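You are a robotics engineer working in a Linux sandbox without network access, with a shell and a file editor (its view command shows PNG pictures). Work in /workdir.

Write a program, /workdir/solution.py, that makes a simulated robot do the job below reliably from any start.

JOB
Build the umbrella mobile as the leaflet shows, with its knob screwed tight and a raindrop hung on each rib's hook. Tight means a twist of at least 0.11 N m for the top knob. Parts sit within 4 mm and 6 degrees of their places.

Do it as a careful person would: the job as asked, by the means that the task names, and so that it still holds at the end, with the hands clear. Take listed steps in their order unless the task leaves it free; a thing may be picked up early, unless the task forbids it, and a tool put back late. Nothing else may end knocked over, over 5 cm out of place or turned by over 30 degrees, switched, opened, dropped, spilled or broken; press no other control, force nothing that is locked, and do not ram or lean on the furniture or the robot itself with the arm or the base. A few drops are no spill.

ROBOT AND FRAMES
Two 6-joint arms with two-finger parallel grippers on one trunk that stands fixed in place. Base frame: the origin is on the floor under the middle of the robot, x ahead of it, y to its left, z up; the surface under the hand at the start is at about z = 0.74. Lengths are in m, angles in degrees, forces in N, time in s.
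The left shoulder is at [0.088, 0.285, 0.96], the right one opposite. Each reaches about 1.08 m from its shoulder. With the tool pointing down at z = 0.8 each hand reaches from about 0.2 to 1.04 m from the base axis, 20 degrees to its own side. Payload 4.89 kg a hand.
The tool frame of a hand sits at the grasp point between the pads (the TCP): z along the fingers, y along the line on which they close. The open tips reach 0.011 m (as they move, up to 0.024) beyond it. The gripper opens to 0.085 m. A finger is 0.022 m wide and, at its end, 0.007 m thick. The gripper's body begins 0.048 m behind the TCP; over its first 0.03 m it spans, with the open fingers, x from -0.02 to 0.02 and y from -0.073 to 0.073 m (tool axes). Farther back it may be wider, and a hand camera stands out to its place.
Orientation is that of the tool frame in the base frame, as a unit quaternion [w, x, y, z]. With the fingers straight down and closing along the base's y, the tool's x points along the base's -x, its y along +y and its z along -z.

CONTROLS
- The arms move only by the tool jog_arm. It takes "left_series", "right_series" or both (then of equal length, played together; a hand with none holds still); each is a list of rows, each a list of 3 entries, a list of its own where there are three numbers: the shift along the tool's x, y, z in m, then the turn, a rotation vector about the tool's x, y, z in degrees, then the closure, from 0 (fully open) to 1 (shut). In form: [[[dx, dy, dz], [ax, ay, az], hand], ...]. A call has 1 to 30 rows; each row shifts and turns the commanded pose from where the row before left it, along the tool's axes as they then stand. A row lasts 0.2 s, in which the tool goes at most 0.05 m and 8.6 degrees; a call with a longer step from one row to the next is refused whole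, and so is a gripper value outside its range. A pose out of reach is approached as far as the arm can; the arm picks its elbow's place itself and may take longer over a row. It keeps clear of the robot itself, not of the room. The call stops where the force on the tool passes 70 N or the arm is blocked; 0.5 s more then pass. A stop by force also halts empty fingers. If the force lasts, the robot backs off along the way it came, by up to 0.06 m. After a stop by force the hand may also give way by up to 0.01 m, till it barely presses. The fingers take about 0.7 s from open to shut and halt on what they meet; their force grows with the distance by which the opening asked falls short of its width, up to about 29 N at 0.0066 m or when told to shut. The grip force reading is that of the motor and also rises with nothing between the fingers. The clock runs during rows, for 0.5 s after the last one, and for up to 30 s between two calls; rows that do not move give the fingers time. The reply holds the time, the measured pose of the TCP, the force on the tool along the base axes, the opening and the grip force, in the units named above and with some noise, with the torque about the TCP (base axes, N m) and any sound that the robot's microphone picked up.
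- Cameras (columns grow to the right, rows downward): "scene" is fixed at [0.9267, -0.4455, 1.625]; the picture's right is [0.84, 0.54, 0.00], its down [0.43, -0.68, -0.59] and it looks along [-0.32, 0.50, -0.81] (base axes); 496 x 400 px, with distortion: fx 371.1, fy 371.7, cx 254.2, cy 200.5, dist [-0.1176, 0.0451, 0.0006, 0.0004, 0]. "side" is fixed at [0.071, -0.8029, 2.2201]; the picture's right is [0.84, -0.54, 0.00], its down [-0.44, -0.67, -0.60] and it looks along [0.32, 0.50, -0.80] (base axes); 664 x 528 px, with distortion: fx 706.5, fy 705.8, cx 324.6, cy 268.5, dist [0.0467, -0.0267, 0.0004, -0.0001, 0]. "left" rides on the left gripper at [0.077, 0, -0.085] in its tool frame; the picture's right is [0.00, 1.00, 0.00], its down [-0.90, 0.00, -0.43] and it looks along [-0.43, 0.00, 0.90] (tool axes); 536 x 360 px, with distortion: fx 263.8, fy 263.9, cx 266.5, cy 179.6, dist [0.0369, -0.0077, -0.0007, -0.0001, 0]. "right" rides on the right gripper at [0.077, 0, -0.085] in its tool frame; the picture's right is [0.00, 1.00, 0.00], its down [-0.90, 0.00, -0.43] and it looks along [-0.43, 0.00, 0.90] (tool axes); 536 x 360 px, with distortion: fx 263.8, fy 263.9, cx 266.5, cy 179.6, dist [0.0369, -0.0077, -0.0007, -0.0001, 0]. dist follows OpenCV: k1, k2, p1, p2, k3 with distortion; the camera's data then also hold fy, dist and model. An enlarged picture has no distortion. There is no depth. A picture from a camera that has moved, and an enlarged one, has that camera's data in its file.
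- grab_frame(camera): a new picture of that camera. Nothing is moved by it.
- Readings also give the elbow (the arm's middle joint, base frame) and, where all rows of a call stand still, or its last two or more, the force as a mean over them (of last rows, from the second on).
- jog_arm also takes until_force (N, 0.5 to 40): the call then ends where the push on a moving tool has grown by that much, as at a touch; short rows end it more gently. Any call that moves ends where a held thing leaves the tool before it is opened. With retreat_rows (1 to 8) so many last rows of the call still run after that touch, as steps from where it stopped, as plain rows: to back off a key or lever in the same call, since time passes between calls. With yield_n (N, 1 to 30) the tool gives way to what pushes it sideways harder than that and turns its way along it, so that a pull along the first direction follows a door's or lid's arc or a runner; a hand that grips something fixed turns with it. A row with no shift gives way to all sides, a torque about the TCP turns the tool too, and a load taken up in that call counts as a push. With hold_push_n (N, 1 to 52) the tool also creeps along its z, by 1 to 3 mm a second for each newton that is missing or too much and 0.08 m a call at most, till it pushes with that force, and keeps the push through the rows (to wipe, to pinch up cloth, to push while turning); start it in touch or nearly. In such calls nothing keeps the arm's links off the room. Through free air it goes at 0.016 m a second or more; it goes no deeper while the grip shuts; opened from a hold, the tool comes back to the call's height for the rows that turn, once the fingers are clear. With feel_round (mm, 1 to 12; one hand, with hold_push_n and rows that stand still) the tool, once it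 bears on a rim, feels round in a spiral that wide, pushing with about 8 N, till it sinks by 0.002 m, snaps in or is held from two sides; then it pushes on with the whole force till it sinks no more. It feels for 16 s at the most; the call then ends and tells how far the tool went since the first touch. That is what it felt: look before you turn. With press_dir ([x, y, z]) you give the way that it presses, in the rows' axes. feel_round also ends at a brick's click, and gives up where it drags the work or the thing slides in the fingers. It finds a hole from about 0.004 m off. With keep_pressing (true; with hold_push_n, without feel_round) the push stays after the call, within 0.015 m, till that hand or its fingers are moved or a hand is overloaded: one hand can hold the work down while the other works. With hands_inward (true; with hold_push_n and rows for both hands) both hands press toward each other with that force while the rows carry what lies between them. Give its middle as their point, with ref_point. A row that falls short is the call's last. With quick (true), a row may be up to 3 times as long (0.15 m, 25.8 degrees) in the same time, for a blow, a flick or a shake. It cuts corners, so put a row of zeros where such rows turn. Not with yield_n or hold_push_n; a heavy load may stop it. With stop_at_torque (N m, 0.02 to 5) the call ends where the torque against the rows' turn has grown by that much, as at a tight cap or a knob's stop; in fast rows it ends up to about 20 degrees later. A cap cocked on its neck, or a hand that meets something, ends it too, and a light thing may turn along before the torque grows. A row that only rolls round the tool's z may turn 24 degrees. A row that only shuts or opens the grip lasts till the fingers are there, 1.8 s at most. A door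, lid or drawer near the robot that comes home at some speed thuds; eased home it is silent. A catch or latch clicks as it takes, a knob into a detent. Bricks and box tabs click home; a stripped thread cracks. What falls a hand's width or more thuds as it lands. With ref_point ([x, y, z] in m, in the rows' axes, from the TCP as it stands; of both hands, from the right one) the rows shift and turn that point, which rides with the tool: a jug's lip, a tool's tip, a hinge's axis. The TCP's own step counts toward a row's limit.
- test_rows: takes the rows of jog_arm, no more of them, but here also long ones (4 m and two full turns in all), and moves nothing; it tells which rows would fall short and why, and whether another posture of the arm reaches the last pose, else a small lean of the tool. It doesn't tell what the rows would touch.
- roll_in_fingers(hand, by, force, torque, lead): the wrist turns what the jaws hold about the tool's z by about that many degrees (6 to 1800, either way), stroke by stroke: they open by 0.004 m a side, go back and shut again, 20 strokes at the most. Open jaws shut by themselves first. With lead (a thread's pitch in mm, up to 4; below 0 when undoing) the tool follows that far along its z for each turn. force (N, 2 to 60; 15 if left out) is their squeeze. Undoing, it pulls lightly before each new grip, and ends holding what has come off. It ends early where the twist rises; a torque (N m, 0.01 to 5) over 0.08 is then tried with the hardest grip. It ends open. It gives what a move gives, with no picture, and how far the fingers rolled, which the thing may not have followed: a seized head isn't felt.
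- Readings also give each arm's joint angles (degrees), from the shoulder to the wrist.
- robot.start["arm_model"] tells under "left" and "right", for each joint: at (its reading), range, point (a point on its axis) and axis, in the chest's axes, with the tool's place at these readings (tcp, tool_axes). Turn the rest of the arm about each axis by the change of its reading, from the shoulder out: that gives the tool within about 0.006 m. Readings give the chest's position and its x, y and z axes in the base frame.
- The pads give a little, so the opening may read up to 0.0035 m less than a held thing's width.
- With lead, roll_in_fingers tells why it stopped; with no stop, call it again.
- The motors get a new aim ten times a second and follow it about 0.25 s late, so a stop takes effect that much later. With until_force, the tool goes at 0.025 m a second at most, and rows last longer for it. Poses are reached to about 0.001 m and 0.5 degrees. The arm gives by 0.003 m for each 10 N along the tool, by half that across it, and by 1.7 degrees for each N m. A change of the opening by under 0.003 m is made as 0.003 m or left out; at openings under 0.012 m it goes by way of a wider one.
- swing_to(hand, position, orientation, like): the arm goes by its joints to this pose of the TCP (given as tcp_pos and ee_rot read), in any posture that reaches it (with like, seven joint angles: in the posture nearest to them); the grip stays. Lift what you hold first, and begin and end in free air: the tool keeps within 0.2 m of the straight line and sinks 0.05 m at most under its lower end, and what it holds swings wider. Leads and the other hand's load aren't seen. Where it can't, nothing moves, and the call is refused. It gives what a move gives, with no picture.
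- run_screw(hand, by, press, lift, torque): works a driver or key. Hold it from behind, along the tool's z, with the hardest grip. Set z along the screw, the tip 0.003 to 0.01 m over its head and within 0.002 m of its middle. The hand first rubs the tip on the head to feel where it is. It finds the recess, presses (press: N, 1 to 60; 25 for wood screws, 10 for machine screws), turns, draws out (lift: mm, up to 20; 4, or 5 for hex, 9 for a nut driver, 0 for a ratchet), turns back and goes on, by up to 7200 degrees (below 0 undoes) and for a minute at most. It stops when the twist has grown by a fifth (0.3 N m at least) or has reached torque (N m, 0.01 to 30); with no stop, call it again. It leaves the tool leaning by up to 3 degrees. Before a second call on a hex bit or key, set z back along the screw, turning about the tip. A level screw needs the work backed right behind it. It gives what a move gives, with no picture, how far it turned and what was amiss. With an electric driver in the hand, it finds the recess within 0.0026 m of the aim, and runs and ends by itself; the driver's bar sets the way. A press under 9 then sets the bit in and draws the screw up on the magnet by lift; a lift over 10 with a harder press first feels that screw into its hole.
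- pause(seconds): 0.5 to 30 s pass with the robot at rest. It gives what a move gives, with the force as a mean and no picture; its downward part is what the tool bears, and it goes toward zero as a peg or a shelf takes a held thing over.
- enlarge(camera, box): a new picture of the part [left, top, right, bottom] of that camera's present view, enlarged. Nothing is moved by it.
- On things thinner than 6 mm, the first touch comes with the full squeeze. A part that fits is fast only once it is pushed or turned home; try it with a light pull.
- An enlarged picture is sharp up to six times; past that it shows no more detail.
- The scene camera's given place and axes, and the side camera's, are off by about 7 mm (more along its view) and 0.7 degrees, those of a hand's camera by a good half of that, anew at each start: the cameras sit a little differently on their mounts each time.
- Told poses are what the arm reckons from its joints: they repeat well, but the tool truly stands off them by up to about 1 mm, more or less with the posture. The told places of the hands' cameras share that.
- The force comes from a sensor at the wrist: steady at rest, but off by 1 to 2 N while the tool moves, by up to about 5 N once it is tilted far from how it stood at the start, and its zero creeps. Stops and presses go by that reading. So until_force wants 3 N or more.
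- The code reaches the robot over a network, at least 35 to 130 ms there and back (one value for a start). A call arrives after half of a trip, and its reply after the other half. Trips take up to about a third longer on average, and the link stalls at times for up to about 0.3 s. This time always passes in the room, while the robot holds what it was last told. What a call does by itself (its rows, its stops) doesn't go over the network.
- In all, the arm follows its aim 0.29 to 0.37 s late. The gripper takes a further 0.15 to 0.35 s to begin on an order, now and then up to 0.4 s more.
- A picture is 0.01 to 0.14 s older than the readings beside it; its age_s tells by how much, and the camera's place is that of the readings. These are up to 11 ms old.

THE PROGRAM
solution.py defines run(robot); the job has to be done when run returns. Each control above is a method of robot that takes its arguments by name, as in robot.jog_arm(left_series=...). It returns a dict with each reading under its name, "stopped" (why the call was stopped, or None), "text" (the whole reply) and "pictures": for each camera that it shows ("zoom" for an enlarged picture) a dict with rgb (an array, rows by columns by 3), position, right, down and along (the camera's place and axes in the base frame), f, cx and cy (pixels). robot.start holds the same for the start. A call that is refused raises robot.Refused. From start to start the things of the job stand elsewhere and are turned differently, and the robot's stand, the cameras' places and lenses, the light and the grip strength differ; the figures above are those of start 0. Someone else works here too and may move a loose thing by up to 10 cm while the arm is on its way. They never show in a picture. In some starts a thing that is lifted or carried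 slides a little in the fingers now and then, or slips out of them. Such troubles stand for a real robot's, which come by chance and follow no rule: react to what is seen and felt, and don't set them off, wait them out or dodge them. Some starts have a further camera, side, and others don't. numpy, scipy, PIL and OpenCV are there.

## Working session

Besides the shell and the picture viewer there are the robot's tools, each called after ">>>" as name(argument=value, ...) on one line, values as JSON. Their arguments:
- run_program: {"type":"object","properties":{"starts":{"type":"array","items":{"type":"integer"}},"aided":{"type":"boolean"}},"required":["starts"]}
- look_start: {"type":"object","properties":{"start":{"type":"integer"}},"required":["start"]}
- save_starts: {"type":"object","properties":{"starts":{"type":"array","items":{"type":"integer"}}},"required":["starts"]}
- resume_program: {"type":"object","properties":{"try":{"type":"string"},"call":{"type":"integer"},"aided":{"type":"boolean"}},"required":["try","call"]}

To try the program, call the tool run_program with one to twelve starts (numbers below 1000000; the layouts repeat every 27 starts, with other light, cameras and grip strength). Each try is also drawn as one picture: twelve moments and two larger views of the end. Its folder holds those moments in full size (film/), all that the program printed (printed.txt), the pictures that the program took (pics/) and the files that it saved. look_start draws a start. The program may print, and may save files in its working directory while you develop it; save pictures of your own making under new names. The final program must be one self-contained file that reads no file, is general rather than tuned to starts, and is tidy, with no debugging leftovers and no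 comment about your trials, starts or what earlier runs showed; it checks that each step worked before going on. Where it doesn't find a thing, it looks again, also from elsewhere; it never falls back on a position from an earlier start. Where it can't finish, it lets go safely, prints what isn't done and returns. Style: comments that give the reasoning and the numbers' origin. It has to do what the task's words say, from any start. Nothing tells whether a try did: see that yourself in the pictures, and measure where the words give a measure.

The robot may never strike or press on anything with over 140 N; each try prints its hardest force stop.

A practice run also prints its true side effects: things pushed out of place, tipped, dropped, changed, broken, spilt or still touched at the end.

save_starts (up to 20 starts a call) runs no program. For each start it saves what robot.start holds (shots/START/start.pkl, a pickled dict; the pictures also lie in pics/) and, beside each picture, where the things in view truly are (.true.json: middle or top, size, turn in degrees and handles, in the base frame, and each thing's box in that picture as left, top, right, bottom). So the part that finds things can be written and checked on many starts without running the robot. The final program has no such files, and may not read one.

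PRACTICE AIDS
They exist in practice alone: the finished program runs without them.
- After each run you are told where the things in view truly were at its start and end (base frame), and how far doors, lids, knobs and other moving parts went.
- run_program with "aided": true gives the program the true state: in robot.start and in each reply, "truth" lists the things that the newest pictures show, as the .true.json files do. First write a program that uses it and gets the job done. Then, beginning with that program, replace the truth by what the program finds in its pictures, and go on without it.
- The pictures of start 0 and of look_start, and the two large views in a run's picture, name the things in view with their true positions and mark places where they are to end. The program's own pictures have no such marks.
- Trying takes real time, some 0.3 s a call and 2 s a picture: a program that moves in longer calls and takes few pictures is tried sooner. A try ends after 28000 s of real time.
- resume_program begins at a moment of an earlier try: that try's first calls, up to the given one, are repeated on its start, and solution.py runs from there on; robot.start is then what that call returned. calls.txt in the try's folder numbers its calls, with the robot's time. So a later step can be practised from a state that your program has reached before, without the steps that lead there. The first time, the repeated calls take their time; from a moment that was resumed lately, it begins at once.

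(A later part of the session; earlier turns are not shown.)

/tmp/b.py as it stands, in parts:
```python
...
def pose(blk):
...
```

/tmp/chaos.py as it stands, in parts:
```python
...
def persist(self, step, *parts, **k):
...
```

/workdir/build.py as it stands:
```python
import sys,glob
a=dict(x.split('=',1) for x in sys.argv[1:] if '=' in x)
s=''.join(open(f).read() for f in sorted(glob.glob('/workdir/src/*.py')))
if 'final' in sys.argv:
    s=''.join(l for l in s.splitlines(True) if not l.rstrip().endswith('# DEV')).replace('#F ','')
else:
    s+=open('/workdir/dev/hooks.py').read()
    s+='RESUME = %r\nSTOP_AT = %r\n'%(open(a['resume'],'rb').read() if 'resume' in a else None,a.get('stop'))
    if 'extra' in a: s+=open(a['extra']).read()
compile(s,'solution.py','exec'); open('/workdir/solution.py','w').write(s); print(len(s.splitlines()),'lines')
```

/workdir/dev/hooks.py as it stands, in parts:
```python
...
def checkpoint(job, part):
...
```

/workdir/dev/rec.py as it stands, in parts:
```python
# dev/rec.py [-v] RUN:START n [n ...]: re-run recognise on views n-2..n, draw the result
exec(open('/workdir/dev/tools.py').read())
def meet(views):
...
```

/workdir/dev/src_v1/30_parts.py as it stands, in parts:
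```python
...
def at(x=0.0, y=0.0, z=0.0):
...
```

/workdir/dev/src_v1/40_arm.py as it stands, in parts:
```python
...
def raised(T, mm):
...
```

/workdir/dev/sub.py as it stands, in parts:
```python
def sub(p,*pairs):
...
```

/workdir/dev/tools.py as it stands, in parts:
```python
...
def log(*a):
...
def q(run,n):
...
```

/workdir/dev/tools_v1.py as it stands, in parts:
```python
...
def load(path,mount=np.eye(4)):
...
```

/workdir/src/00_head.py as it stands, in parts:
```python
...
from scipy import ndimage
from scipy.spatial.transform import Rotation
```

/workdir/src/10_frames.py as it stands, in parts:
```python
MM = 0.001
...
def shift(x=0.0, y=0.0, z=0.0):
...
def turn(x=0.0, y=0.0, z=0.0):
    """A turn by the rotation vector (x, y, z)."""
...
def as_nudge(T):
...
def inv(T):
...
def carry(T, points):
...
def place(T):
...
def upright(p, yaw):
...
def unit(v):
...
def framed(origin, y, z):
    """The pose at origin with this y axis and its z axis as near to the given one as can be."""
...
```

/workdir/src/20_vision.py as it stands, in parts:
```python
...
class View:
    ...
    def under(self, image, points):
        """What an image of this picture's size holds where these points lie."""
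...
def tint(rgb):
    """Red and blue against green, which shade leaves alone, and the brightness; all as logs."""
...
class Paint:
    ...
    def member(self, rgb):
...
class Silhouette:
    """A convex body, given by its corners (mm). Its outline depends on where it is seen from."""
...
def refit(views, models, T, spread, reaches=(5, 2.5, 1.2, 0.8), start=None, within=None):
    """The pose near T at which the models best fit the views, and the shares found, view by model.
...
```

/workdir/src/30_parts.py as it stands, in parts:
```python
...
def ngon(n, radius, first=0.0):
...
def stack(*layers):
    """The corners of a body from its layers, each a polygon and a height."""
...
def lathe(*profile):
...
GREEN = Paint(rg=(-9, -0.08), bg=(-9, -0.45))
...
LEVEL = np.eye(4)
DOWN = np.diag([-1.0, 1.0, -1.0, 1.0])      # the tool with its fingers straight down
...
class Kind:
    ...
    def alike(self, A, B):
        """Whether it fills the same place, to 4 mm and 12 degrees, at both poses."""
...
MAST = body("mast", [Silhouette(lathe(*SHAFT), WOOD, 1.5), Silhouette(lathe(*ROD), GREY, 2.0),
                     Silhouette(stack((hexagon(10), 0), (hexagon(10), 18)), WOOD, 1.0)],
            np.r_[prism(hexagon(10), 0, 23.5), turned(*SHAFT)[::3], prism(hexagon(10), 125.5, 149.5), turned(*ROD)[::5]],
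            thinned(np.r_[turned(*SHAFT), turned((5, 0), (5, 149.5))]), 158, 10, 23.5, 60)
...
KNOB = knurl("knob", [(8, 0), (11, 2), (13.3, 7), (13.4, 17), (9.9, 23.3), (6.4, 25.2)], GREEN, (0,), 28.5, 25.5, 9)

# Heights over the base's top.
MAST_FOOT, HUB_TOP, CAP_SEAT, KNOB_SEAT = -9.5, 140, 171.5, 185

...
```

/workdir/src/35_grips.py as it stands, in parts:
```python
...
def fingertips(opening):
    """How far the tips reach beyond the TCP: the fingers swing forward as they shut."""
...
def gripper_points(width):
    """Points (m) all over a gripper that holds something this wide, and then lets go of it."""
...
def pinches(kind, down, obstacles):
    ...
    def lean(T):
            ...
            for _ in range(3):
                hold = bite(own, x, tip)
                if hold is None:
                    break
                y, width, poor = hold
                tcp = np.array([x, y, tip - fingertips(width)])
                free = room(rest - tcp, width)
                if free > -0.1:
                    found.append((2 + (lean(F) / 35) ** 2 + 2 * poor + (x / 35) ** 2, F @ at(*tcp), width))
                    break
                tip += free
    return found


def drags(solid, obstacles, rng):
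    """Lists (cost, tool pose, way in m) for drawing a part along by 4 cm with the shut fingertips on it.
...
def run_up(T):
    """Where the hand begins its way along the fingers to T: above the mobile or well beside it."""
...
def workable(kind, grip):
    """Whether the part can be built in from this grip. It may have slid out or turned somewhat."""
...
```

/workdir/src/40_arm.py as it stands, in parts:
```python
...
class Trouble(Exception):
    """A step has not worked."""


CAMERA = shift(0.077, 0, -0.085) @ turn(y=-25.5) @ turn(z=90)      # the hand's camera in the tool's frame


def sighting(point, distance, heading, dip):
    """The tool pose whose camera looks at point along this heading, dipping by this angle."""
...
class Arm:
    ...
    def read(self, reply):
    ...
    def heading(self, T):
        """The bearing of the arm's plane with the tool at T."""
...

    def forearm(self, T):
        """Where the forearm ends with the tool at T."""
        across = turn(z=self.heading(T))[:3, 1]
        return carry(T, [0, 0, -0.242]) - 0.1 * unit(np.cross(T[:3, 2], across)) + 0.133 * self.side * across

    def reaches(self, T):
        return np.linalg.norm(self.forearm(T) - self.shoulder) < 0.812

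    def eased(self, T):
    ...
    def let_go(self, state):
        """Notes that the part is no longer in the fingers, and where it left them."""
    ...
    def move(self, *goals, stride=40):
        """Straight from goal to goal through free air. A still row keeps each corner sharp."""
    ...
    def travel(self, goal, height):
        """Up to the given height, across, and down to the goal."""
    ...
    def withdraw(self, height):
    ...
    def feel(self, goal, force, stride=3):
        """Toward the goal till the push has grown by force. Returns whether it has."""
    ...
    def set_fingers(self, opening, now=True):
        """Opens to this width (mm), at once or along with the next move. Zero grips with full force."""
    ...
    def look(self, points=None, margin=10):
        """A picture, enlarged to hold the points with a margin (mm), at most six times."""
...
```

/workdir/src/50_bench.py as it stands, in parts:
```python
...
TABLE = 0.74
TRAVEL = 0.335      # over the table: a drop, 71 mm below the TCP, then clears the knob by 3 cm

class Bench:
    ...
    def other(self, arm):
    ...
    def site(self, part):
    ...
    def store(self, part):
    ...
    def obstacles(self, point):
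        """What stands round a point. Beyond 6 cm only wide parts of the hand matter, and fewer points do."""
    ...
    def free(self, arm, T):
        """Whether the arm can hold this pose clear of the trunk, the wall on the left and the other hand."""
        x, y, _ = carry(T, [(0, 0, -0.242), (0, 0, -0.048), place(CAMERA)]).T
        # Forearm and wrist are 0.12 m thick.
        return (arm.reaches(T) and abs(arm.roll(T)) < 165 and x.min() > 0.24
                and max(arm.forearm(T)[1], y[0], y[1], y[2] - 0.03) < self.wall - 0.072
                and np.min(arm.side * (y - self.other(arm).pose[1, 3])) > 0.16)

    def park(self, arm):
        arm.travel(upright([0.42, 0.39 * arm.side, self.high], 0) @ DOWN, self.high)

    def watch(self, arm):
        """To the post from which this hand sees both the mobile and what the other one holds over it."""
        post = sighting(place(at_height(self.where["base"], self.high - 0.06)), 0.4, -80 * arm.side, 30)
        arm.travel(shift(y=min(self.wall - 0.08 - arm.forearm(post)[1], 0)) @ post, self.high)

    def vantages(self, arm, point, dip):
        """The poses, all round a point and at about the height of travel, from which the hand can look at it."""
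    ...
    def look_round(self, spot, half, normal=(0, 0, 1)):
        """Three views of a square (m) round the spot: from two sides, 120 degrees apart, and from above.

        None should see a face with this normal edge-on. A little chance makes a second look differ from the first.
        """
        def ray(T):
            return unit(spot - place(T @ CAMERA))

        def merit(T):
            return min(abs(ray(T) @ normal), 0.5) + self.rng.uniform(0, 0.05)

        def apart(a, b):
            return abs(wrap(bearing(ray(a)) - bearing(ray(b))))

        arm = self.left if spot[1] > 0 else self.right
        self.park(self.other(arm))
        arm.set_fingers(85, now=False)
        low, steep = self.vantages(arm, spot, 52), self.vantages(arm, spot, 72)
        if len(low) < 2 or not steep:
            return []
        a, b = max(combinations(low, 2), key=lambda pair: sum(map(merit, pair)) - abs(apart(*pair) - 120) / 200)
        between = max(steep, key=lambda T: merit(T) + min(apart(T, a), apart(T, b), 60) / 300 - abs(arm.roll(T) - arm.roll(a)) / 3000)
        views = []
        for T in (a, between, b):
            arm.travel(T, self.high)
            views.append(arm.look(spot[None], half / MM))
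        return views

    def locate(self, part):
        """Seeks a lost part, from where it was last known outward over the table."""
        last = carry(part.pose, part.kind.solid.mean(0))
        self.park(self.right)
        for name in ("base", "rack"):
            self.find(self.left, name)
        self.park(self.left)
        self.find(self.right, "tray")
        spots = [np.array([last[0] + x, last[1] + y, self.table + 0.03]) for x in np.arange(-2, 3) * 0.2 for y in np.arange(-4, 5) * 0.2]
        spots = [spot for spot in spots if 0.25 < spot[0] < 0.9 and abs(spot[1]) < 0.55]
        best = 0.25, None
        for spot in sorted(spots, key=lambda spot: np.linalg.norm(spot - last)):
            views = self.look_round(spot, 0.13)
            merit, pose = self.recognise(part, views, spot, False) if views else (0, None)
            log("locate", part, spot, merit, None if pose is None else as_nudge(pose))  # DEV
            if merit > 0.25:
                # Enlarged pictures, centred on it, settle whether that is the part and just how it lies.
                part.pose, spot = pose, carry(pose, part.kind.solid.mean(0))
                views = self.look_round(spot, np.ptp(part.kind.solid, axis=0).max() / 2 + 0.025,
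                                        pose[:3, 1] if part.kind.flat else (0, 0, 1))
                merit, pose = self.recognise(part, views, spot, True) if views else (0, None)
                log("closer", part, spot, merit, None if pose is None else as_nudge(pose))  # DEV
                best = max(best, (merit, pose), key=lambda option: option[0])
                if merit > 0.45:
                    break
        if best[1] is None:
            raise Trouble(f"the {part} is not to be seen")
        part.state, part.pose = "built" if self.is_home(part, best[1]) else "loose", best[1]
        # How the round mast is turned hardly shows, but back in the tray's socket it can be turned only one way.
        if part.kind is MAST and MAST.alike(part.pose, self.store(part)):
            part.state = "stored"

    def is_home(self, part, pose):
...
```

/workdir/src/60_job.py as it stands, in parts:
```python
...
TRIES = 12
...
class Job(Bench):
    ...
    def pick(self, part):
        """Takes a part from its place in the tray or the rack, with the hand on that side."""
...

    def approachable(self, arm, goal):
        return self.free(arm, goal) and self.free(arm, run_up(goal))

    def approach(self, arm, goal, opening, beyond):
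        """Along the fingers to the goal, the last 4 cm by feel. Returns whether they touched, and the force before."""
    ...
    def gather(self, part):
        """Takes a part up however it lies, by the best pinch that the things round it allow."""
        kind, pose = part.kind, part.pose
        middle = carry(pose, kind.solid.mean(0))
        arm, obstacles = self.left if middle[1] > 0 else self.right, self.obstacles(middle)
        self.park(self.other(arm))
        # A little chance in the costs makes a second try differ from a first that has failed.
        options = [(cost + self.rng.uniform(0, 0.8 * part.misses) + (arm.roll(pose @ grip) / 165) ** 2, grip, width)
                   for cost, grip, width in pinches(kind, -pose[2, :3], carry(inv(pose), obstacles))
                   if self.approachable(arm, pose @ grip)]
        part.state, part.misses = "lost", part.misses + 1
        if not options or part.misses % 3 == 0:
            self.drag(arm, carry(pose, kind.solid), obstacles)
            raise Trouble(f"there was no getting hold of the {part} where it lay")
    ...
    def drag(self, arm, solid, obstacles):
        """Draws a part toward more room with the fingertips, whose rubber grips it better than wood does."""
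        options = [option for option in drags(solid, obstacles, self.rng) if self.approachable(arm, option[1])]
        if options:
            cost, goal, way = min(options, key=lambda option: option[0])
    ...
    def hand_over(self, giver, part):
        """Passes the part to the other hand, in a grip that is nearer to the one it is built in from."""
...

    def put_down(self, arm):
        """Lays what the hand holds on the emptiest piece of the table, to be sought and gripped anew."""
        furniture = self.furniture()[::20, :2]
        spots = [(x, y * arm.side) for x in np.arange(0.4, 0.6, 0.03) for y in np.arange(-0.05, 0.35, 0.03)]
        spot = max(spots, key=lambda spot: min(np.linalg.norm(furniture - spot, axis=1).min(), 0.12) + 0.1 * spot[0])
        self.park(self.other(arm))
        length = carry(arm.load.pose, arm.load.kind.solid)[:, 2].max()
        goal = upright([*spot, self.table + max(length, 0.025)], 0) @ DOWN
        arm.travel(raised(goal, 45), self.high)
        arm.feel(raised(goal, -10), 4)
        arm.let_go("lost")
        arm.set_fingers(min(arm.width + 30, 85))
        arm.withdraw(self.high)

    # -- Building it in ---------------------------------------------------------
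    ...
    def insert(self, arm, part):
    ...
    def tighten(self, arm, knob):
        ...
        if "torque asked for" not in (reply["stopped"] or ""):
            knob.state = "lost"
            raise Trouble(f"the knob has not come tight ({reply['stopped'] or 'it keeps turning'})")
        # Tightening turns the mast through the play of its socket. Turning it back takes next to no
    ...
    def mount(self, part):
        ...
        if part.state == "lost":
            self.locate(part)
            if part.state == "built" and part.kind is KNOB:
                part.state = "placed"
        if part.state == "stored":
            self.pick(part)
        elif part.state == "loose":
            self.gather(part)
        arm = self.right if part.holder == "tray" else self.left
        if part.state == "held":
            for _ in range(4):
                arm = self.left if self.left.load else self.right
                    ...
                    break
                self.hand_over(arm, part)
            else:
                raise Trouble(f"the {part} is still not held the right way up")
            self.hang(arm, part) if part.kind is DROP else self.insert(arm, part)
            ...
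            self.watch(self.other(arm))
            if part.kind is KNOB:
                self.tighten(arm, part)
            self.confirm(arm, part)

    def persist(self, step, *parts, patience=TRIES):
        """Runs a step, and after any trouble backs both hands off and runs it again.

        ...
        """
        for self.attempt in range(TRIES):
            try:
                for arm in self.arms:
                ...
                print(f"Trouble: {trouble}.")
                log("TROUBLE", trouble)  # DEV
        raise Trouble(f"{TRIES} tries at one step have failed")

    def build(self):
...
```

```bash
cd /workdir && cat > /tmp/e.py <<'E'
import sys; sys.path.insert(0,'/workdir/dev')
from sub import sub
sub('src/00_head.py',
('''from scipy.spatial.transform import Rotation
''','''from scipy.spatial.distance import cdist
from scipy.spatial.transform import Rotation
'''))
sub('src/40_arm.py',
('''    """A step has not worked."""
''','''    """A step has not worked."""


class Unseen(Trouble):
    """A part has been sought all over the table in vain."""
'''),
('''    def forearm(self, T):
        """Where the forearm ends with the tool at T."""
        across = turn(z=self.heading(T))[:3, 1]
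        return carry(T, [0, 0, -0.242]) - 0.1 * unit(np.cross(T[:3, 2], across)) + 0.133 * self.side * across

    def reaches(self, T):
        return np.linalg.norm(self.forearm(T) - self.shoulder) < 0.812
''','''    def joints(self, T):
        """The wrist's centre, the joint before it, the forearm's end and the elbow, with the tool at T."""
        across, wrist = turn(z=self.heading(T))[:3, 1], carry(T, [0, 0, -0.242])
        before = wrist - 0.1 * unit(np.cross(T[:3, 2], across))
        half = (before + 0.133 * self.side * across - self.shoulder) / 2
        bend = np.cross(unit(half), across) * np.sqrt(max((0.817 / 2) ** 2 - half @ half, 0))
        return np.array([wrist, before, self.shoulder + 2 * half, self.shoulder + half + bend])

    def reaches(self, T):
        return np.linalg.norm(self.joints(T)[2] - self.shoulder) < 0.812
'''))
sub('src/30_parts.py',
('''
# Heights over the base's top.''','''# From whatever side, the knob's outline is within a millimetre of this ball's.
BALL = Silhouette(lathe(*ngon(24, 13.3, -90)[:13]), GREEN)

# Heights over the base's top.'''))
sub('src/35_grips.py',
('''                    found.append((2 + (lean(F) / 35) ** 2 + 2 * poor + (x / 35) ** 2, F @ at(*tcp), width))
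''','''                    # The knob can only be righted by leaning the hand, so it is best taken from its top's side.
                    cost = 2 + (lean(F) / 35) ** 2 + 2 * poor + (x / 35) ** 2 + 8 * (1 + F[2, 2]) * (kind is KNOB)
                    found.append((cost, F @ at(*tcp), width))
'''))
sub('src/50_bench.py',
('''        # Forearm and wrist are 0.12 m thick.
        return (arm.reaches(T) and abs(arm.roll(T)) < 165 and x.min() > 0.24
                and max(arm.forearm(T)[1], y[0], y[1], y[2] - 0.03) < self.wall - 0.072
                and np.min(arm.side * (y - self.other(arm).pose[1, 3])) > 0.16)
''','''        return (arm.reaches(T) and abs(arm.roll(T)) < 165 and x.min() > 0.24
                and max(*arm.joints(T)[:, 1], y[1], y[2] - 0.03) < self.wall - LIMB
                and np.min(arm.side * (y - self.other(arm).pose[1, 3])) > 0.16)

    def approachable(self, arm, goal, furniture):
        """Whether the hand can come to the goal along its fingers, with wrist and forearm clear of everything."""
        joints = arm.joints(goal)
        limb = np.linspace(joints[:-1], joints[1:], 8).reshape(-1, 3)
        return (self.free(arm, goal) and self.free(arm, run_up(goal))
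                and limb[:, 2].min() > self.table + LIMB and cdist(limb, furniture[::40]).min() > LIMB)
'''),
('''TRAVEL = 0.335 ''','''LIMB = 0.072        # the radius of wrist and forearm, 0.06 m, with a margin
TRAVEL = 0.335 '''),
('''self.wall - 0.08 - arm.forearm(post)[1], 0)''','''self.wall - LIMB - arm.joints(post)[2, 1], 0) * 1.3'''),
('''        low, steep = self.vantages(arm, spot, 52), self.vantages(arm, spot, 72)
        if len(low) < 2 or not steep:
            return []
''','''        low = self.vantages(arm, spot, 52)
        steep = self.vantages(arm, spot, 72) or self.vantages(arm, spot, 62) or low
        if len(low) < 2:
            return []
'''),
('''        last = carry(part.pose, part.kind.solid.mean(0))
        self.park''','''        middle, before = part.kind.solid.mean(0), part.pose
        last = carry(before, middle)
        self.park'''),
('''for x in np.arange(-2, 3) * 0.2 for y in np.arange(-4, 5) * 0.2]
        spots = [spot for spot in spots if 0.25 < spot[0] < 0.9 and abs(spot[1]) < 0.55]
''','''for x in np.arange(-3, 4) * 0.2 for y in np.arange(-5, 6) * 0.2]
        # The table is 1.2 m wide; nothing beyond x = 1 m could be reached.
        spots = [spot for spot in spots if 0.25 < spot[0] < 1.0 and 0 < self.wall - spot[1] < 1.2]
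'''),
('''spot = pose, carry(pose, part.kind.solid.mean(0))''','''spot = pose, carry(pose, middle)'''),
('''            raise Trouble(f"the {part} is not to be seen")
        part.state, part.pose = "built" if self.is_home(part, best[1]) else "loose", best[1]
        # How the round mast is turned hardly shows, but back in the tray's socket it can be turned only one way.
        if part.kind is MAST and MAST.alike(part.pose, self.store(part)):
            part.state = "stored"
''','''            part.pose = before
            raise Unseen(f"the {part} is not to be seen")
        part.state, part.pose = "built" if self.is_home(part, best[1]) else "loose", best[1]
        # How the round mast is turned hardly shows, but back in the tray's socket it can be turned only one way.
        if part.kind is MAST and MAST.alike(part.pose, self.store(part)):
            part.state = "stored"
        # Nor does it show how the knob lies. Till its bore has been seen, it is taken to lie as it did.
        if part.kind is KNOB:
            part.pose = shift(*carry(part.pose, middle) - carry(before, middle)) @ before
            on_rod = np.all(np.abs(place(part.pose) - place(raised(self.site(part), 3))) < np.array([4, 4, 6]) * MM)
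            part.state = "placed" if on_rod else "loose"
'''),
)
sub('src/60_job.py',
('''    def approachable(self, arm, goal):
        return self.free(arm, goal) and self.free(arm, run_up(goal))

''',''),
('''        arm, obstacles = self.left if middle[1] > 0 else self.right, self.obstacles(middle)
''','''        arm, obstacles, furniture = self.left if middle[1] > 0 else self.right, self.obstacles(middle), self.furniture()
'''),
('''if self.approachable(arm, pose @ grip)]''','''if self.approachable(arm, pose @ grip, furniture)]'''),
('''        options = [option for option in drags(solid, obstacles, self.rng) if self.approachable(arm, option[1])]
''','''        furniture = self.furniture()
        options = [option for option in drags(solid, obstacles, self.rng) if self.approachable(arm, option[1], furniture)]
'''),
('''    def put_down(self, arm):
        """Lays what the hand holds on the emptiest piece of the table, to be sought and gripped anew."""
        furniture = self.furniture()[::20, :2]
        spots = [(x, y * arm.side) for x in np.arange(0.4, 0.6, 0.03) for y in np.arange(-0.05, 0.35, 0.03)]
        spot = max(spots, key=lambda spot: min(np.linalg.norm(furniture - spot, axis=1).min(), 0.12) + 0.1 * spot[0])
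        self.park(self.other(arm))
        length = carry(arm.load.pose, arm.load.kind.solid)[:, 2].max()
        goal = upright([*spot, self.table + max(length, 0.025)], 0) @ DOWN
        arm.travel(raised(goal, 45), self.high)
        arm.feel(raised(goal, -10), 4)
        arm.let_go("lost")
        arm.set_fingers(min(arm.width + 30, 85))
        arm.withdraw(self.high)
''','''    def put_down(self, arm, lean=LEVEL):
        """Lays what the hand holds on the emptiest piece of the table, to be sought and gripped anew."""
        self.park(self.other(arm))
        furniture, part = self.furniture(), arm.load
        # The table is sure to be there as far as the things on it reach toward the robot, and a little farther.
        spots = np.mgrid[-0.03:0.25:0.02, -0.05:0.46:0.02].reshape(2, -1).T * (1, arm.side) + (furniture[:, 0].min(), 0)
        space = np.minimum(cdist(spots, furniture[::20, :2]).min(1), 0.12) - 0.1 * np.abs(spots[:, 1]) + 0.1 * spots[:, 0]
        held = DOWN @ lean
        lowest = carry(held, np.r_[carry(part.pose, part.kind.solid), [(0, 0, fingertips(0) * MM)]])[:, 2].min()
        hand = gripper_points(arm.width)[::10]
        for spot in spots[np.argsort(-space)]:
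            goals = [upright([*spot, self.table - lowest], yaw) @ held for yaw in range(0, 360, 30)]
            goals = [T for T in goals if self.approachable(arm, T, furniture)]
            if goals:
                break
        goal = max(goals, key=lambda T: cdist(carry(T, hand), furniture[::20]).min() - abs(arm.roll(T)) / 10000)
        log("put down", place(goal) * 1000, as_nudge(lean)[3:], space.max())  # DEV
        arm.travel(raised(goal, 45), self.high)
        arm.feel(raised(goal, -10), 4, 1.5)
        arm.move(raised(arm.aim, 1.5))
        arm.let_go("lost")
        arm.set_fingers(min(arm.width + 20, 85))
        arm.withdraw(self.high)

    def find_bore(self, arm):
        """The way, in the tool's axes, that the bore of the knob in the fingers faces.

        It is sought from four sides between the pads, as a dark spot in a ring of the knob's
        colour. Where it shows from none, a pad covers it.
        """
        watcher, middle = self.other(arm), shift(*carry(arm.load.pose, KNOB.solid.mean(0)))
        point = np.array([0.5, 0.08 * arm.side, self.high + 0.08])
        frames = Rotation.random(3000, random_state=self.rng).as_matrix()
        ways, marks = frames[:, :, 2], stack((ngon(4, 1.5), 12.3), (ngon(12, 6), 12.3)) * MM @ frames.transpose(0, 2, 1)
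        darkness = np.zeros(len(ways))
        for hand, yaw, pitch in ((arm, 0, 0), (watcher, -90, 45), (watcher, 90, 20), (watcher, 90, -65)):
            arm.travel(upright(point, -yaw * arm.side) @ DOWN @ turn(y=pitch) @ inv(middle), self.high)
            watcher.travel(sighting(point, 0.28, 90 * arm.side, 5), self.high)
            view = hand.look(point[None], 25)
            T, _ = refit([view], [BALL], arm.pose @ middle, (2, 2, 2, 0, 0, 0))
            colours = view.under(view.rgb, carry(T, marks))
            light, facing = tint(colours)[..., 2], ways @ unit(carry(inv(T), place(view.pose))) > 0.6
            ringed = GREEN.member(colours[:, 4:]).mean(1) > 0.8
            here = (light[:, 4:].min(1) - light[:, :4].max(1)) * facing * ringed
            log("bore?", hand.name, yaw, pitch, _, unit(carry(inv(T), place(view.pose))), here.max(), ways[here.argmax()])  # DEV
            darkness = np.maximum(darkness, here)
        self.park(arm)
        # The bore shows at least a third darker than all that is round it, and nothing else on the knob does.
        spot = (darkness > max(0.7 * darkness.max(), 0.25)) & (ways @ ways[darkness.argmax()] > 0.9)
        return unit(ways[spot].mean(0)) if spot.any() else np.array([0.0, 1.0, 0.0])

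    def right_knob(self, arm, knob):
        """Makes sure that a gathered knob is held bore downward; else sets it down nearer to upright.

        It is too small for two hands at once. Let go within 25 degrees of upright, it rocks back on its underside.
        """
        way, middle = self.find_bore(arm), KNOB.solid.mean(0)
        log("bore", way, -knob.pose[:3, 2])  # DEV
        if workable(KNOB, inv(knob.pose)) and -knob.pose[:3, 2] @ way > np.cos(np.radians(18)):
            knob.play = (4, 0, 4, 0, 1, 0)
            return
        knob.pose = framed(carry(knob.pose, middle), np.cross(way, self.rng.normal(size=3)), -way) @ shift(*-middle)
        # The hand may lean by 45 degrees before its camera nears the table, and sideways by 25 before a finger does.
        pitch, roll = np.degrees([np.arctan2(way[0], way[2]), np.arcsin(way[1])]) * (abs(way[1]) < 0.9)
        self.put_down(arm, turn(x=np.clip(roll, -25, 25)) @ turn(y=-np.clip(pitch, -45, 45)))
        log("left", knob.pose[:3, 2])  # DEV
        if knob.pose[2, 2] > np.cos(np.radians(25)):
            knob.pose = upright(carry(knob.pose, middle) - middle, 0)
        raise Trouble("the knob was not held bore downward")
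'''),
('''            knob.state = "lost"
''','''            knob.state, knob.pose = "loose", raised(self.site(knob), 5)
'''),
('''            self.locate(part)
            if part.state == "built" and part.kind is KNOB:
                part.state = "placed"
''','''            self.locate(part)
'''),
('''            self.gather(part)
        arm =''','''            self.gather(part)
            if part.kind is KNOB:
                self.right_knob(self.left if self.left.load else self.right, part)
        arm ='''),
('''                    break
                self.hand_over(arm, part)
''','''                    break
                if part.kind is KNOB:
                    self.put_down(arm)
                    raise Trouble("the knob has slid in the fingers")
                self.hand_over(arm, part)
'''),
('''        for self.attempt in range(TRIES):
            try:''','''        self.attempt = 0
        while self.attempt < TRIES:
            try:'''),
('''                log("TROUBLE", trouble)  # DEV
        raise Trouble(f"{TRIES} tries at one step have failed")''','''                log("TROUBLE", trouble)  # DEV
                self.attempt += 4 if isinstance(trouble, Unseen) else 1
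        raise Trouble("one step has failed again and again")'''),
)
E
python3 /tmp/e.py; cat > /tmp/a.py <<'E'
exec(open('/workdir/dev/tools.py').read())
j=q('021:84',60).job
for arm in j.arms:
  w=j.other(arm); point=np.array([0.5,0.08*arm.side,j.high+0.08]); W=sighting(point,0.28,90*arm.side,5)
  print('watcher',place(W),w.joints(W).ravel(),w.reaches(W),w.roll(W))
  for yaw,pitch in ((0,0),(-90,45),(90,20),(90,-65)):
    T=upright(point,-yaw*arm.side)@DOWN@turn(y=pitch)@at(z=-16)
    d=unit(carry(inv(T@at(z=16)),place(W@CAMERA))); print(arm.name,yaw,pitch,d,np.degrees(np.arctan2(d[0],d[2])),arm.reaches(T),arm.roll(T),arm.joints(T)[:3].ravel(), cdist(carry(T,gripper_points(25)[::5]),carry(W,gripper_points(85)[::5])).min())
for way in unit(np.array([[0.5,0.2,0.8],[-0.5,-0.3,0.8]])):
    pitch,roll=np.degrees([np.arctan2(way[0],way[2]),np.arcsin(way[1])]); print((DOWN@turn(x=roll)@turn(y=-pitch))[:3,:3]@way)
E
python3 /tmp/a.py
```

```text
watcher [ 0.5  -0.09  1.2 ] [ 0.5  -0.3   1.32  0.4  -0.29  1.33  0.4  -0.43  1.33 -0.01 -0.42  1.36] True 91.06150008809044
left 0 0 [ 0.   -1.   -0.09] 180.0 True 23.855863419756417 [0.5  0.08 1.41 0.41 0.12 1.41 0.46 0.24 1.41] 0.08444609213283844
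left -90 45 [0.77 0.   0.64] 49.99999999999996 True 93.16922202146748 [0.5  0.26 1.34 0.4  0.27 1.33 0.41 0.4  1.33] 0.14824090346242974
left 90 20 [-0.91  0.   -0.42] -114.99999999999997 True -58.28615485352029 [ 0.5  -0.01  1.4   0.42  0.04  1.42  0.49  0.16  1.42] 0.08341193075907599
left 90 -65 [-0.5   0.    0.87] -29.99999999999997 True -93.52172861987817 [0.5  0.31 1.26 0.4  0.31 1.28 0.39 0.44 1.28] 0.1488939983244264
watcher [0.5  0.09 1.2 ] [ 0.5   0.3   1.32  0.4   0.29  1.33  0.4   0.43  1.33 -0.01  0.42  1.36] True -91.06150008809043
right 0 0 [ 0.    1.   -0.09] 180.0 True -23.855863419756417 [ 0.5  -0.08  1.41  0.41 -0.12  1.41  0.46 -0.24  1.41] 0.0834865235793477
right -90 45 [0.77 0.   0.64] 49.99999999999996 True -93.16922202146748 [ 0.5  -0.26  1.34  0.4  -0.27  1.33  0.41 -0.4   1.33] 0.14824090346242974
right 90 20 [-0.91  0.   -0.42] -114.99999999999997 True 58.28615485352029 [ 0.5   0.01  1.4   0.42 -0.04  1.42  0.49 -0.16  1.42] 0.08341193075907599
right 90 -65 [-0.5   0.    0.87] -29.99999999999997 True 93.52172861987816 [ 0.5  -0.31  1.26  0.4  -0.31  1.28  0.39 -0.44  1.28] 0.1488939983244264
[ 0. -0. -1.]
[-0.  0. -1.]
```

```bash
cd /workdir && cat > dev/knobtest.py <<'E'
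# ---- dev only: tosses the knob on the table and rights it again ----
def _insert(self, arm, part):
    log('RIGHTED', self.attempt); part.state = 'held'; raise StopIteration
Job.insert = _insert
def _build(self):
    self.persist(self.survey)
    knob = [p for p in self.parts if p.kind is KNOB][0]; r = np.random.default_rng(int(self.left.f * 1e4))
    self.pick(knob)
    for i in range(4):
        arm = self.left if self.left.load else self.right
        self.park(self.other(arm))
        f = self.furniture(); x0 = f[:, 0].min()
        spots = np.mgrid[0:0.25:0.02, -0.05:0.4:0.02].reshape(2, -1).T * (1, arm.side) + (x0, 0)
        spot = spots[np.argmax(cdist(spots, f[::20, :2]).min(1))]
        arm.travel(upright([*spot, self.table + 0.07], r.uniform(-60, 60)) @ DOWN @ turn(y=r.uniform(-60, -30), x=r.uniform(-30, 30)), self.high)
        arm.let_go('lost'); knob.pose = upright(place(knob.pose), 0); arm.set_fingers(50)
        checkpoint(self, knob)
        try: self.persist(self.mount, knob)
        except StopIteration: pass
Job.build = _build
E
python3 build.py extra=dev/knobtest.py
```

```text
2031 lines
```

>>> run_program(starts=[108,110,114,117])

```text
start 108: the program ran to its end; ended at 1691 s after 622 calls; force stops 0; side effects: none; picture: runs/022_start108/film.png
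truly, at the start (base frame, m): puddle base middle [0.659, 0.022, 0.758], turned -18.0 degrees; plywood duck middle [0.6, -0.352, 0.772], turned -54.0 degrees; plywood duck middle [0.637, -0.326, 0.772], turned -54.0 degrees; plywood splash middle [0.674, -0.299, 0.772], turned -54.0 degrees; plywood splash middle [0.712, -0.272, 0.772], turned -54.0 degrees; mobile mast middle [0.653, -0.149, 0.849], turned -54.0 degrees; slotted hub middle [0.541, -0.246, 0.772], turned -54.0 degrees; umbrella rib middle [0.634, 0.234, 0.782], turned -92.0 degrees; hanging raindrop middle [0.639, 0.349, 0.781], turned -92.0 degrees; umbrella rib middle [0.67, 0.233, 0.782], turned -92.0 degrees; hanging raindrop middle [0.675, 0.348, 0.781], turned -92.0 degrees; umbrella rib middle [0.706, 0.231, 0.782], turned -92.0 degrees; hanging raindrop middle [0.711, 0.346, 0.781], turned -92.0 degrees; umbrella rib middle [0.742, 0.23, 0.782], turned -92.0 degrees; hanging raindrop middle [0.747, 0.345, 0.781], turned -92.0 degrees; umbrella rib middle [0.778, 0.228, 0.782], turned -92.0 degrees
truly, at the end (base frame, m): puddle base middle [0.659, 0.022, 0.758], turned -18.0 degrees; plywood duck middle [0.6, -0.352, 0.772], turned -54.0 degrees; plywood duck middle [0.637, -0.326, 0.772], turned -54.0 degrees; plywood splash middle [0.675, -0.298, 0.772], turned -54.0 degrees; plywood splash middle [0.712, -0.272, 0.772], turned -54.0 degrees; mobile mast middle [0.654, -0.149, 0.849], turned -54.0 degrees; slotted hub middle [0.541, -0.246, 0.772], turned -54.0 degrees; umbrella rib middle [0.634, 0.234, 0.782], turned -92.0 degrees; hanging raindrop middle [0.639, 0.349, 0.781], turned -92.0 degrees; umbrella rib middle [0.67, 0.233, 0.782], turned -92.0 degrees; hanging raindrop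 middle [0.675, 0.348, 0.781], turned -92.0 degrees; umbrella rib middle [0.706, 0.231, 0.782], turned -92.0 degrees; hanging raindrop middle [0.711, 0.346, 0.781], turned -92.0 degrees; umbrella rib middle [0.742, 0.23, 0.782], turned -92.0 degrees; hanging raindrop middle [0.747, 0.345, 0.781], turned -92.0 degrees; umbrella rib middle [0.778, 0.228, 0.782], turned -92.0 degrees
Trouble: the knob was not held bore downward.
Trouble: the knob was not held bore downward.
Trouble: the knob was not held bore downward.
Trouble: the knob was not held bore downward.
Trouble: the knob was not held bore downward.
Trouble: the knob was not held bore downward.
Trouble: the knob was not held bore downward.
Trouble: the knob was not held bore downward.
Not built in: duck 1, duck 2, splash 1, splash 2, mast, hub, rib 1, rib 2, rib 3, rib 4, rib 5, rib 6, cap, knob, drop 1, drop 2, drop 3, drop 4, drop 5, drop 6

start 110: the program ran to its end; ended at 1859 s after 678 calls; force stops 0; side effects: none; picture: runs/022_start110/film.png
truly, at the start (base frame, m): puddle base middle [0.715, -0.019, 0.758], turned -10.0 degrees; plywood duck middle [0.654, -0.343, 0.772], turned -94.0 degrees; plywood duck middle [0.699, -0.346, 0.772], turned -94.0 degrees; plywood splash middle [0.745, -0.349, 0.772], turned -94.0 degrees; plywood splash middle [0.791, -0.352, 0.772], turned -94.0 degrees; mobile mast middle [0.825, -0.221, 0.849], turned -94.0 degrees; slotted hub middle [0.677, -0.224, 0.772], turned -94.0 degrees; umbrella rib middle [0.573, 0.19, 0.782], turned -63.0 degrees; hanging raindrop middle [0.521, 0.293, 0.781], turned -63.0 degrees; umbrella rib middle [0.605, 0.206, 0.782], turned -63.0 degrees; hanging raindrop middle [0.553, 0.309, 0.781],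 turned -63.0 degrees; umbrella rib middle [0.637, 0.223, 0.782], turned -63.0 degrees; hanging raindrop middle [0.585, 0.325, 0.781], turned -63.0 degrees; umbrella rib middle [0.669, 0.239, 0.782], turned -63.0 degrees; hanging raindrop middle [0.617, 0.341, 0.781], turned -63.0 degrees; umbrella rib middle [0.701, 0.255, 0.782], turned -63.0 degrees
truly, at the end (base frame, m): puddle base middle [0.686, 0.003, 0.758], turned -10.0 degrees; plywood duck middle [0.654, -0.343, 0.772], turned -94.0 degrees; plywood duck middle [0.7, -0.346, 0.772], turned -94.0 degrees; plywood splash middle [0.745, -0.349, 0.772], turned -94.0 degrees; plywood splash middle [0.791, -0.352, 0.772], turned -94.0 degrees; mobile mast middle [0.825, -0.221, 0.849], turned -94.0 degrees; slotted hub middle [0.677, -0.224, 0.772], turned -94.0 degrees; umbrella rib middle [0.573, 0.19, 0.782], turned -63.0 degrees; hanging raindrop middle [0.521, 0.293, 0.781], turned -63.0 degrees; umbrella rib middle [0.605, 0.206, 0.782], turned -63.0 degrees; hanging raindrop middle [0.553, 0.309, 0.781], turned -63.0 degrees; umbrella rib middle [0.637, 0.223, 0.782], turned -63.0 degrees; hanging raindrop middle [0.585, 0.325, 0.781], turned -63.0 degrees; umbrella rib middle [0.669, 0.239, 0.782], turned -63.0 degrees; hanging raindrop middle [0.617, 0.341, 0.781], turned -63.0 degrees; umbrella rib middle [0.701, 0.255, 0.782], turned -63.0 degrees
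Trouble: the knob was not held bore downward.
Trouble: the knob was not held bore downward.
Trouble: the knob was not held bore downward.
Trouble: the knob was not held bore downward.
Trouble: the knob was not held bore downward.
Trouble: the knob was not held bore downward.
Trouble: the knob was not held bore downward.
Trouble: the knob was not held bore downward.
Trouble: the knob was not held bore downward.
Not built in: duck 1, duck 2, splash 1, splash 2, mast, hub, rib 1, rib 2, rib 3, rib 4, rib 5, rib 6, cap, knob, drop 1, drop 2, drop 3, drop 4, drop 5, drop 6

start 114: the program ran to its end; ended at 357 s after 160 calls; force stops 0; side effects: none; picture: runs/022_start114/film.png
truly, at the start (base frame, m): puddle base middle [0.811, 0.045, 0.758], turned -141.0 degrees; plywood duck middle [0.682, -0.305, 0.772], turned -77.0 degrees; plywood duck middle [0.727, -0.294, 0.772], turned -77.0 degrees; plywood splash middle [0.772, -0.283, 0.772], turned -77.0 degrees; plywood splash middle [0.816, -0.272, 0.772], turned -77.0 degrees; mobile mast middle [0.808, -0.136, 0.849], turned -77.0 degrees; slotted hub middle [0.668, -0.185, 0.772], turned -77.0 degrees; umbrella rib middle [0.757, 0.285, 0.782], turned -80.0 degrees; hanging raindrop middle [0.738, 0.398, 0.781], turned -80.0 degrees; umbrella rib middle [0.793, 0.291, 0.782], turned -80.0 degrees; hanging raindrop middle [0.773, 0.404, 0.781], turned -80.0 degrees; umbrella rib middle [0.828, 0.297, 0.782], turned -80.0 degrees; hanging raindrop middle [0.809, 0.41, 0.781], turned -80.0 degrees; umbrella rib middle [0.864, 0.303, 0.782], turned -80.0 degrees; hanging raindrop middle [0.844, 0.416, 0.781], turned -80.0 degrees; umbrella rib middle [0.899, 0.309, 0.782], turned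 -80.0 degrees
truly, at the end (base frame, m): puddle base middle [0.811, 0.045, 0.758], turned -141.0 degrees; plywood duck middle [0.682, -0.305, 0.772], turned -77.0 degrees; plywood duck middle [0.727, -0.294, 0.772], turned -77.0 degrees; plywood splash middle [0.772, -0.283, 0.772], turned -77.0 degrees; plywood splash middle [0.816, -0.272, 0.772], turned -77.0 degrees; mobile mast middle [0.808, -0.136, 0.849], turned -77.0 degrees; slotted hub middle [0.668, -0.185, 0.772], turned -77.0 degrees; umbrella rib middle [0.757, 0.285, 0.782], turned -80.0 degrees; hanging raindrop middle [0.738, 0.398, 0.781], turned -80.0 degrees; umbrella rib middle [0.793, 0.291, 0.782], turned -80.0 degrees; hanging raindrop middle [0.773, 0.404, 0.781], turned -80.0 degrees; umbrella rib middle [0.828, 0.297, 0.782], turned -80.0 degrees; hanging raindrop middle [0.809, 0.41, 0.781], turned -80.0 degrees; umbrella rib middle [0.864, 0.303, 0.782], turned -80.0 degrees; hanging raindrop middle [0.844, 0.416, 0.781], turned -80.0 degrees; umbrella rib middle [0.899, 0.309, 0.782], turned -80.0 degrees
Trouble: the base was not where it had been.
Trouble: the base was not where it had been.
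Trouble: the base was not where it had been.
Trouble: the base was not where it had been.
Trouble: the base was not where it had been.
Trouble: the base was not where it had been.
Trouble: the base was not where it had been.
Trouble: the base was not where it had been.
Trouble: the base was not where it had been.
Trouble: the base was not where it had been.
Trouble: the base was not where it had been.
Trouble: the base was not where it had been.
Giving up: one step has failed again and again.
Not built in: duck 1, duck 2, splash 1, splash 2, mast, hub, rib 1, rib 2, rib 3, rib 4, rib 5, rib 6, cap, knob, drop 1, drop 2, drop 3, drop 4, drop 5, drop 6

start 117: the program ran to its end; ended at 940 s after 342 calls; force stops 0; side effects: none; picture: runs/022_start117/film.png
truly, at the start (base frame, m): puddle base middle [0.668, 0.008, 0.758], turned 168.0 degrees; plywood duck middle [0.651, -0.32, 0.772], turned -85.0 degrees; plywood duck middle [0.697, -0.315, 0.772], turned -85.0 degrees; plywood splash middle [0.743, -0.311, 0.772], turned -85.0 degrees; plywood splash middle [0.789, -0.306, 0.772], turned -85.0 degrees; mobile mast middle [0.8, -0.17, 0.849], turned -85.0 degrees; slotted hub middle [0.654, -0.198, 0.772], turned -85.0 degrees; umbrella rib middle [0.528, 0.214, 0.782], turned -71.0 degrees; hanging raindrop middle [0.491, 0.323, 0.781], turned -71.0 degrees; umbrella rib middle [0.562, 0.226, 0.782], turned -71.0 degrees; hanging raindrop middle [0.525, 0.335, 0.781], turned -71.0 degrees; umbrella rib middle [0.596, 0.238, 0.782], turned -71.0 degrees; hanging raindrop middle [0.559, 0.347, 0.781], turned -71.0 degrees; umbrella rib middle [0.63, 0.25, 0.782], turned -71.0 degrees; hanging raindrop middle [0.593, 0.358,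 0.781], turned -71.0 degrees; umbrella rib middle [0.664, 0.261, 0.782], turned -71.0 degrees
truly, at the end (base frame, m): puddle base middle [0.668, 0.008, 0.758], turned 168.0 degrees; plywood duck middle [0.652, -0.32, 0.772], turned -85.0 degrees; plywood duck middle [0.697, -0.315, 0.772], turned -85.0 degrees; plywood splash middle [0.743, -0.31, 0.772], turned -85.0 degrees; plywood splash middle [0.789, -0.306, 0.772], turned -85.0 degrees; mobile mast middle [0.8, -0.17, 0.849], turned -85.0 degrees; slotted hub middle [0.654, -0.198, 0.772], turned -85.0 degrees; umbrella rib middle [0.528, 0.214, 0.782], turned -71.0 degrees; hanging raindrop middle [0.491, 0.323, 0.781], turned -71.0 degrees; umbrella rib middle [0.562, 0.226, 0.782], turned -71.0 degrees; hanging raindrop middle [0.525, 0.335, 0.781], turned -71.0 degrees; umbrella rib middle [0.596, 0.238, 0.782], turned -71.0 degrees; hanging raindrop middle [0.559, 0.347, 0.781], turned -71.0 degrees; umbrella rib middle [0.63, 0.25, 0.782], turned -71.0 degrees; hanging raindrop middle [0.593, 0.358, 0.781], turned -71.0 degrees; umbrella rib middle [0.664, 0.261, 0.782], turned -71.0 degrees
Trouble: the knob was not held bore downward.
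Trouble: the knob was not held bore downward.
Trouble: the knob was not held bore downward.
Trouble: the knob was not held bore downward.
Giving up: the right hand stopped on its way (it fell short).
Not built in: duck 1, duck 2, splash 1, splash 2, mast, hub, rib 1, rib 2, rib 3, rib 4, rib 5, rib 6, cap, knob, drop 1, drop 2, drop 3, drop 4, drop 5, drop 6
```

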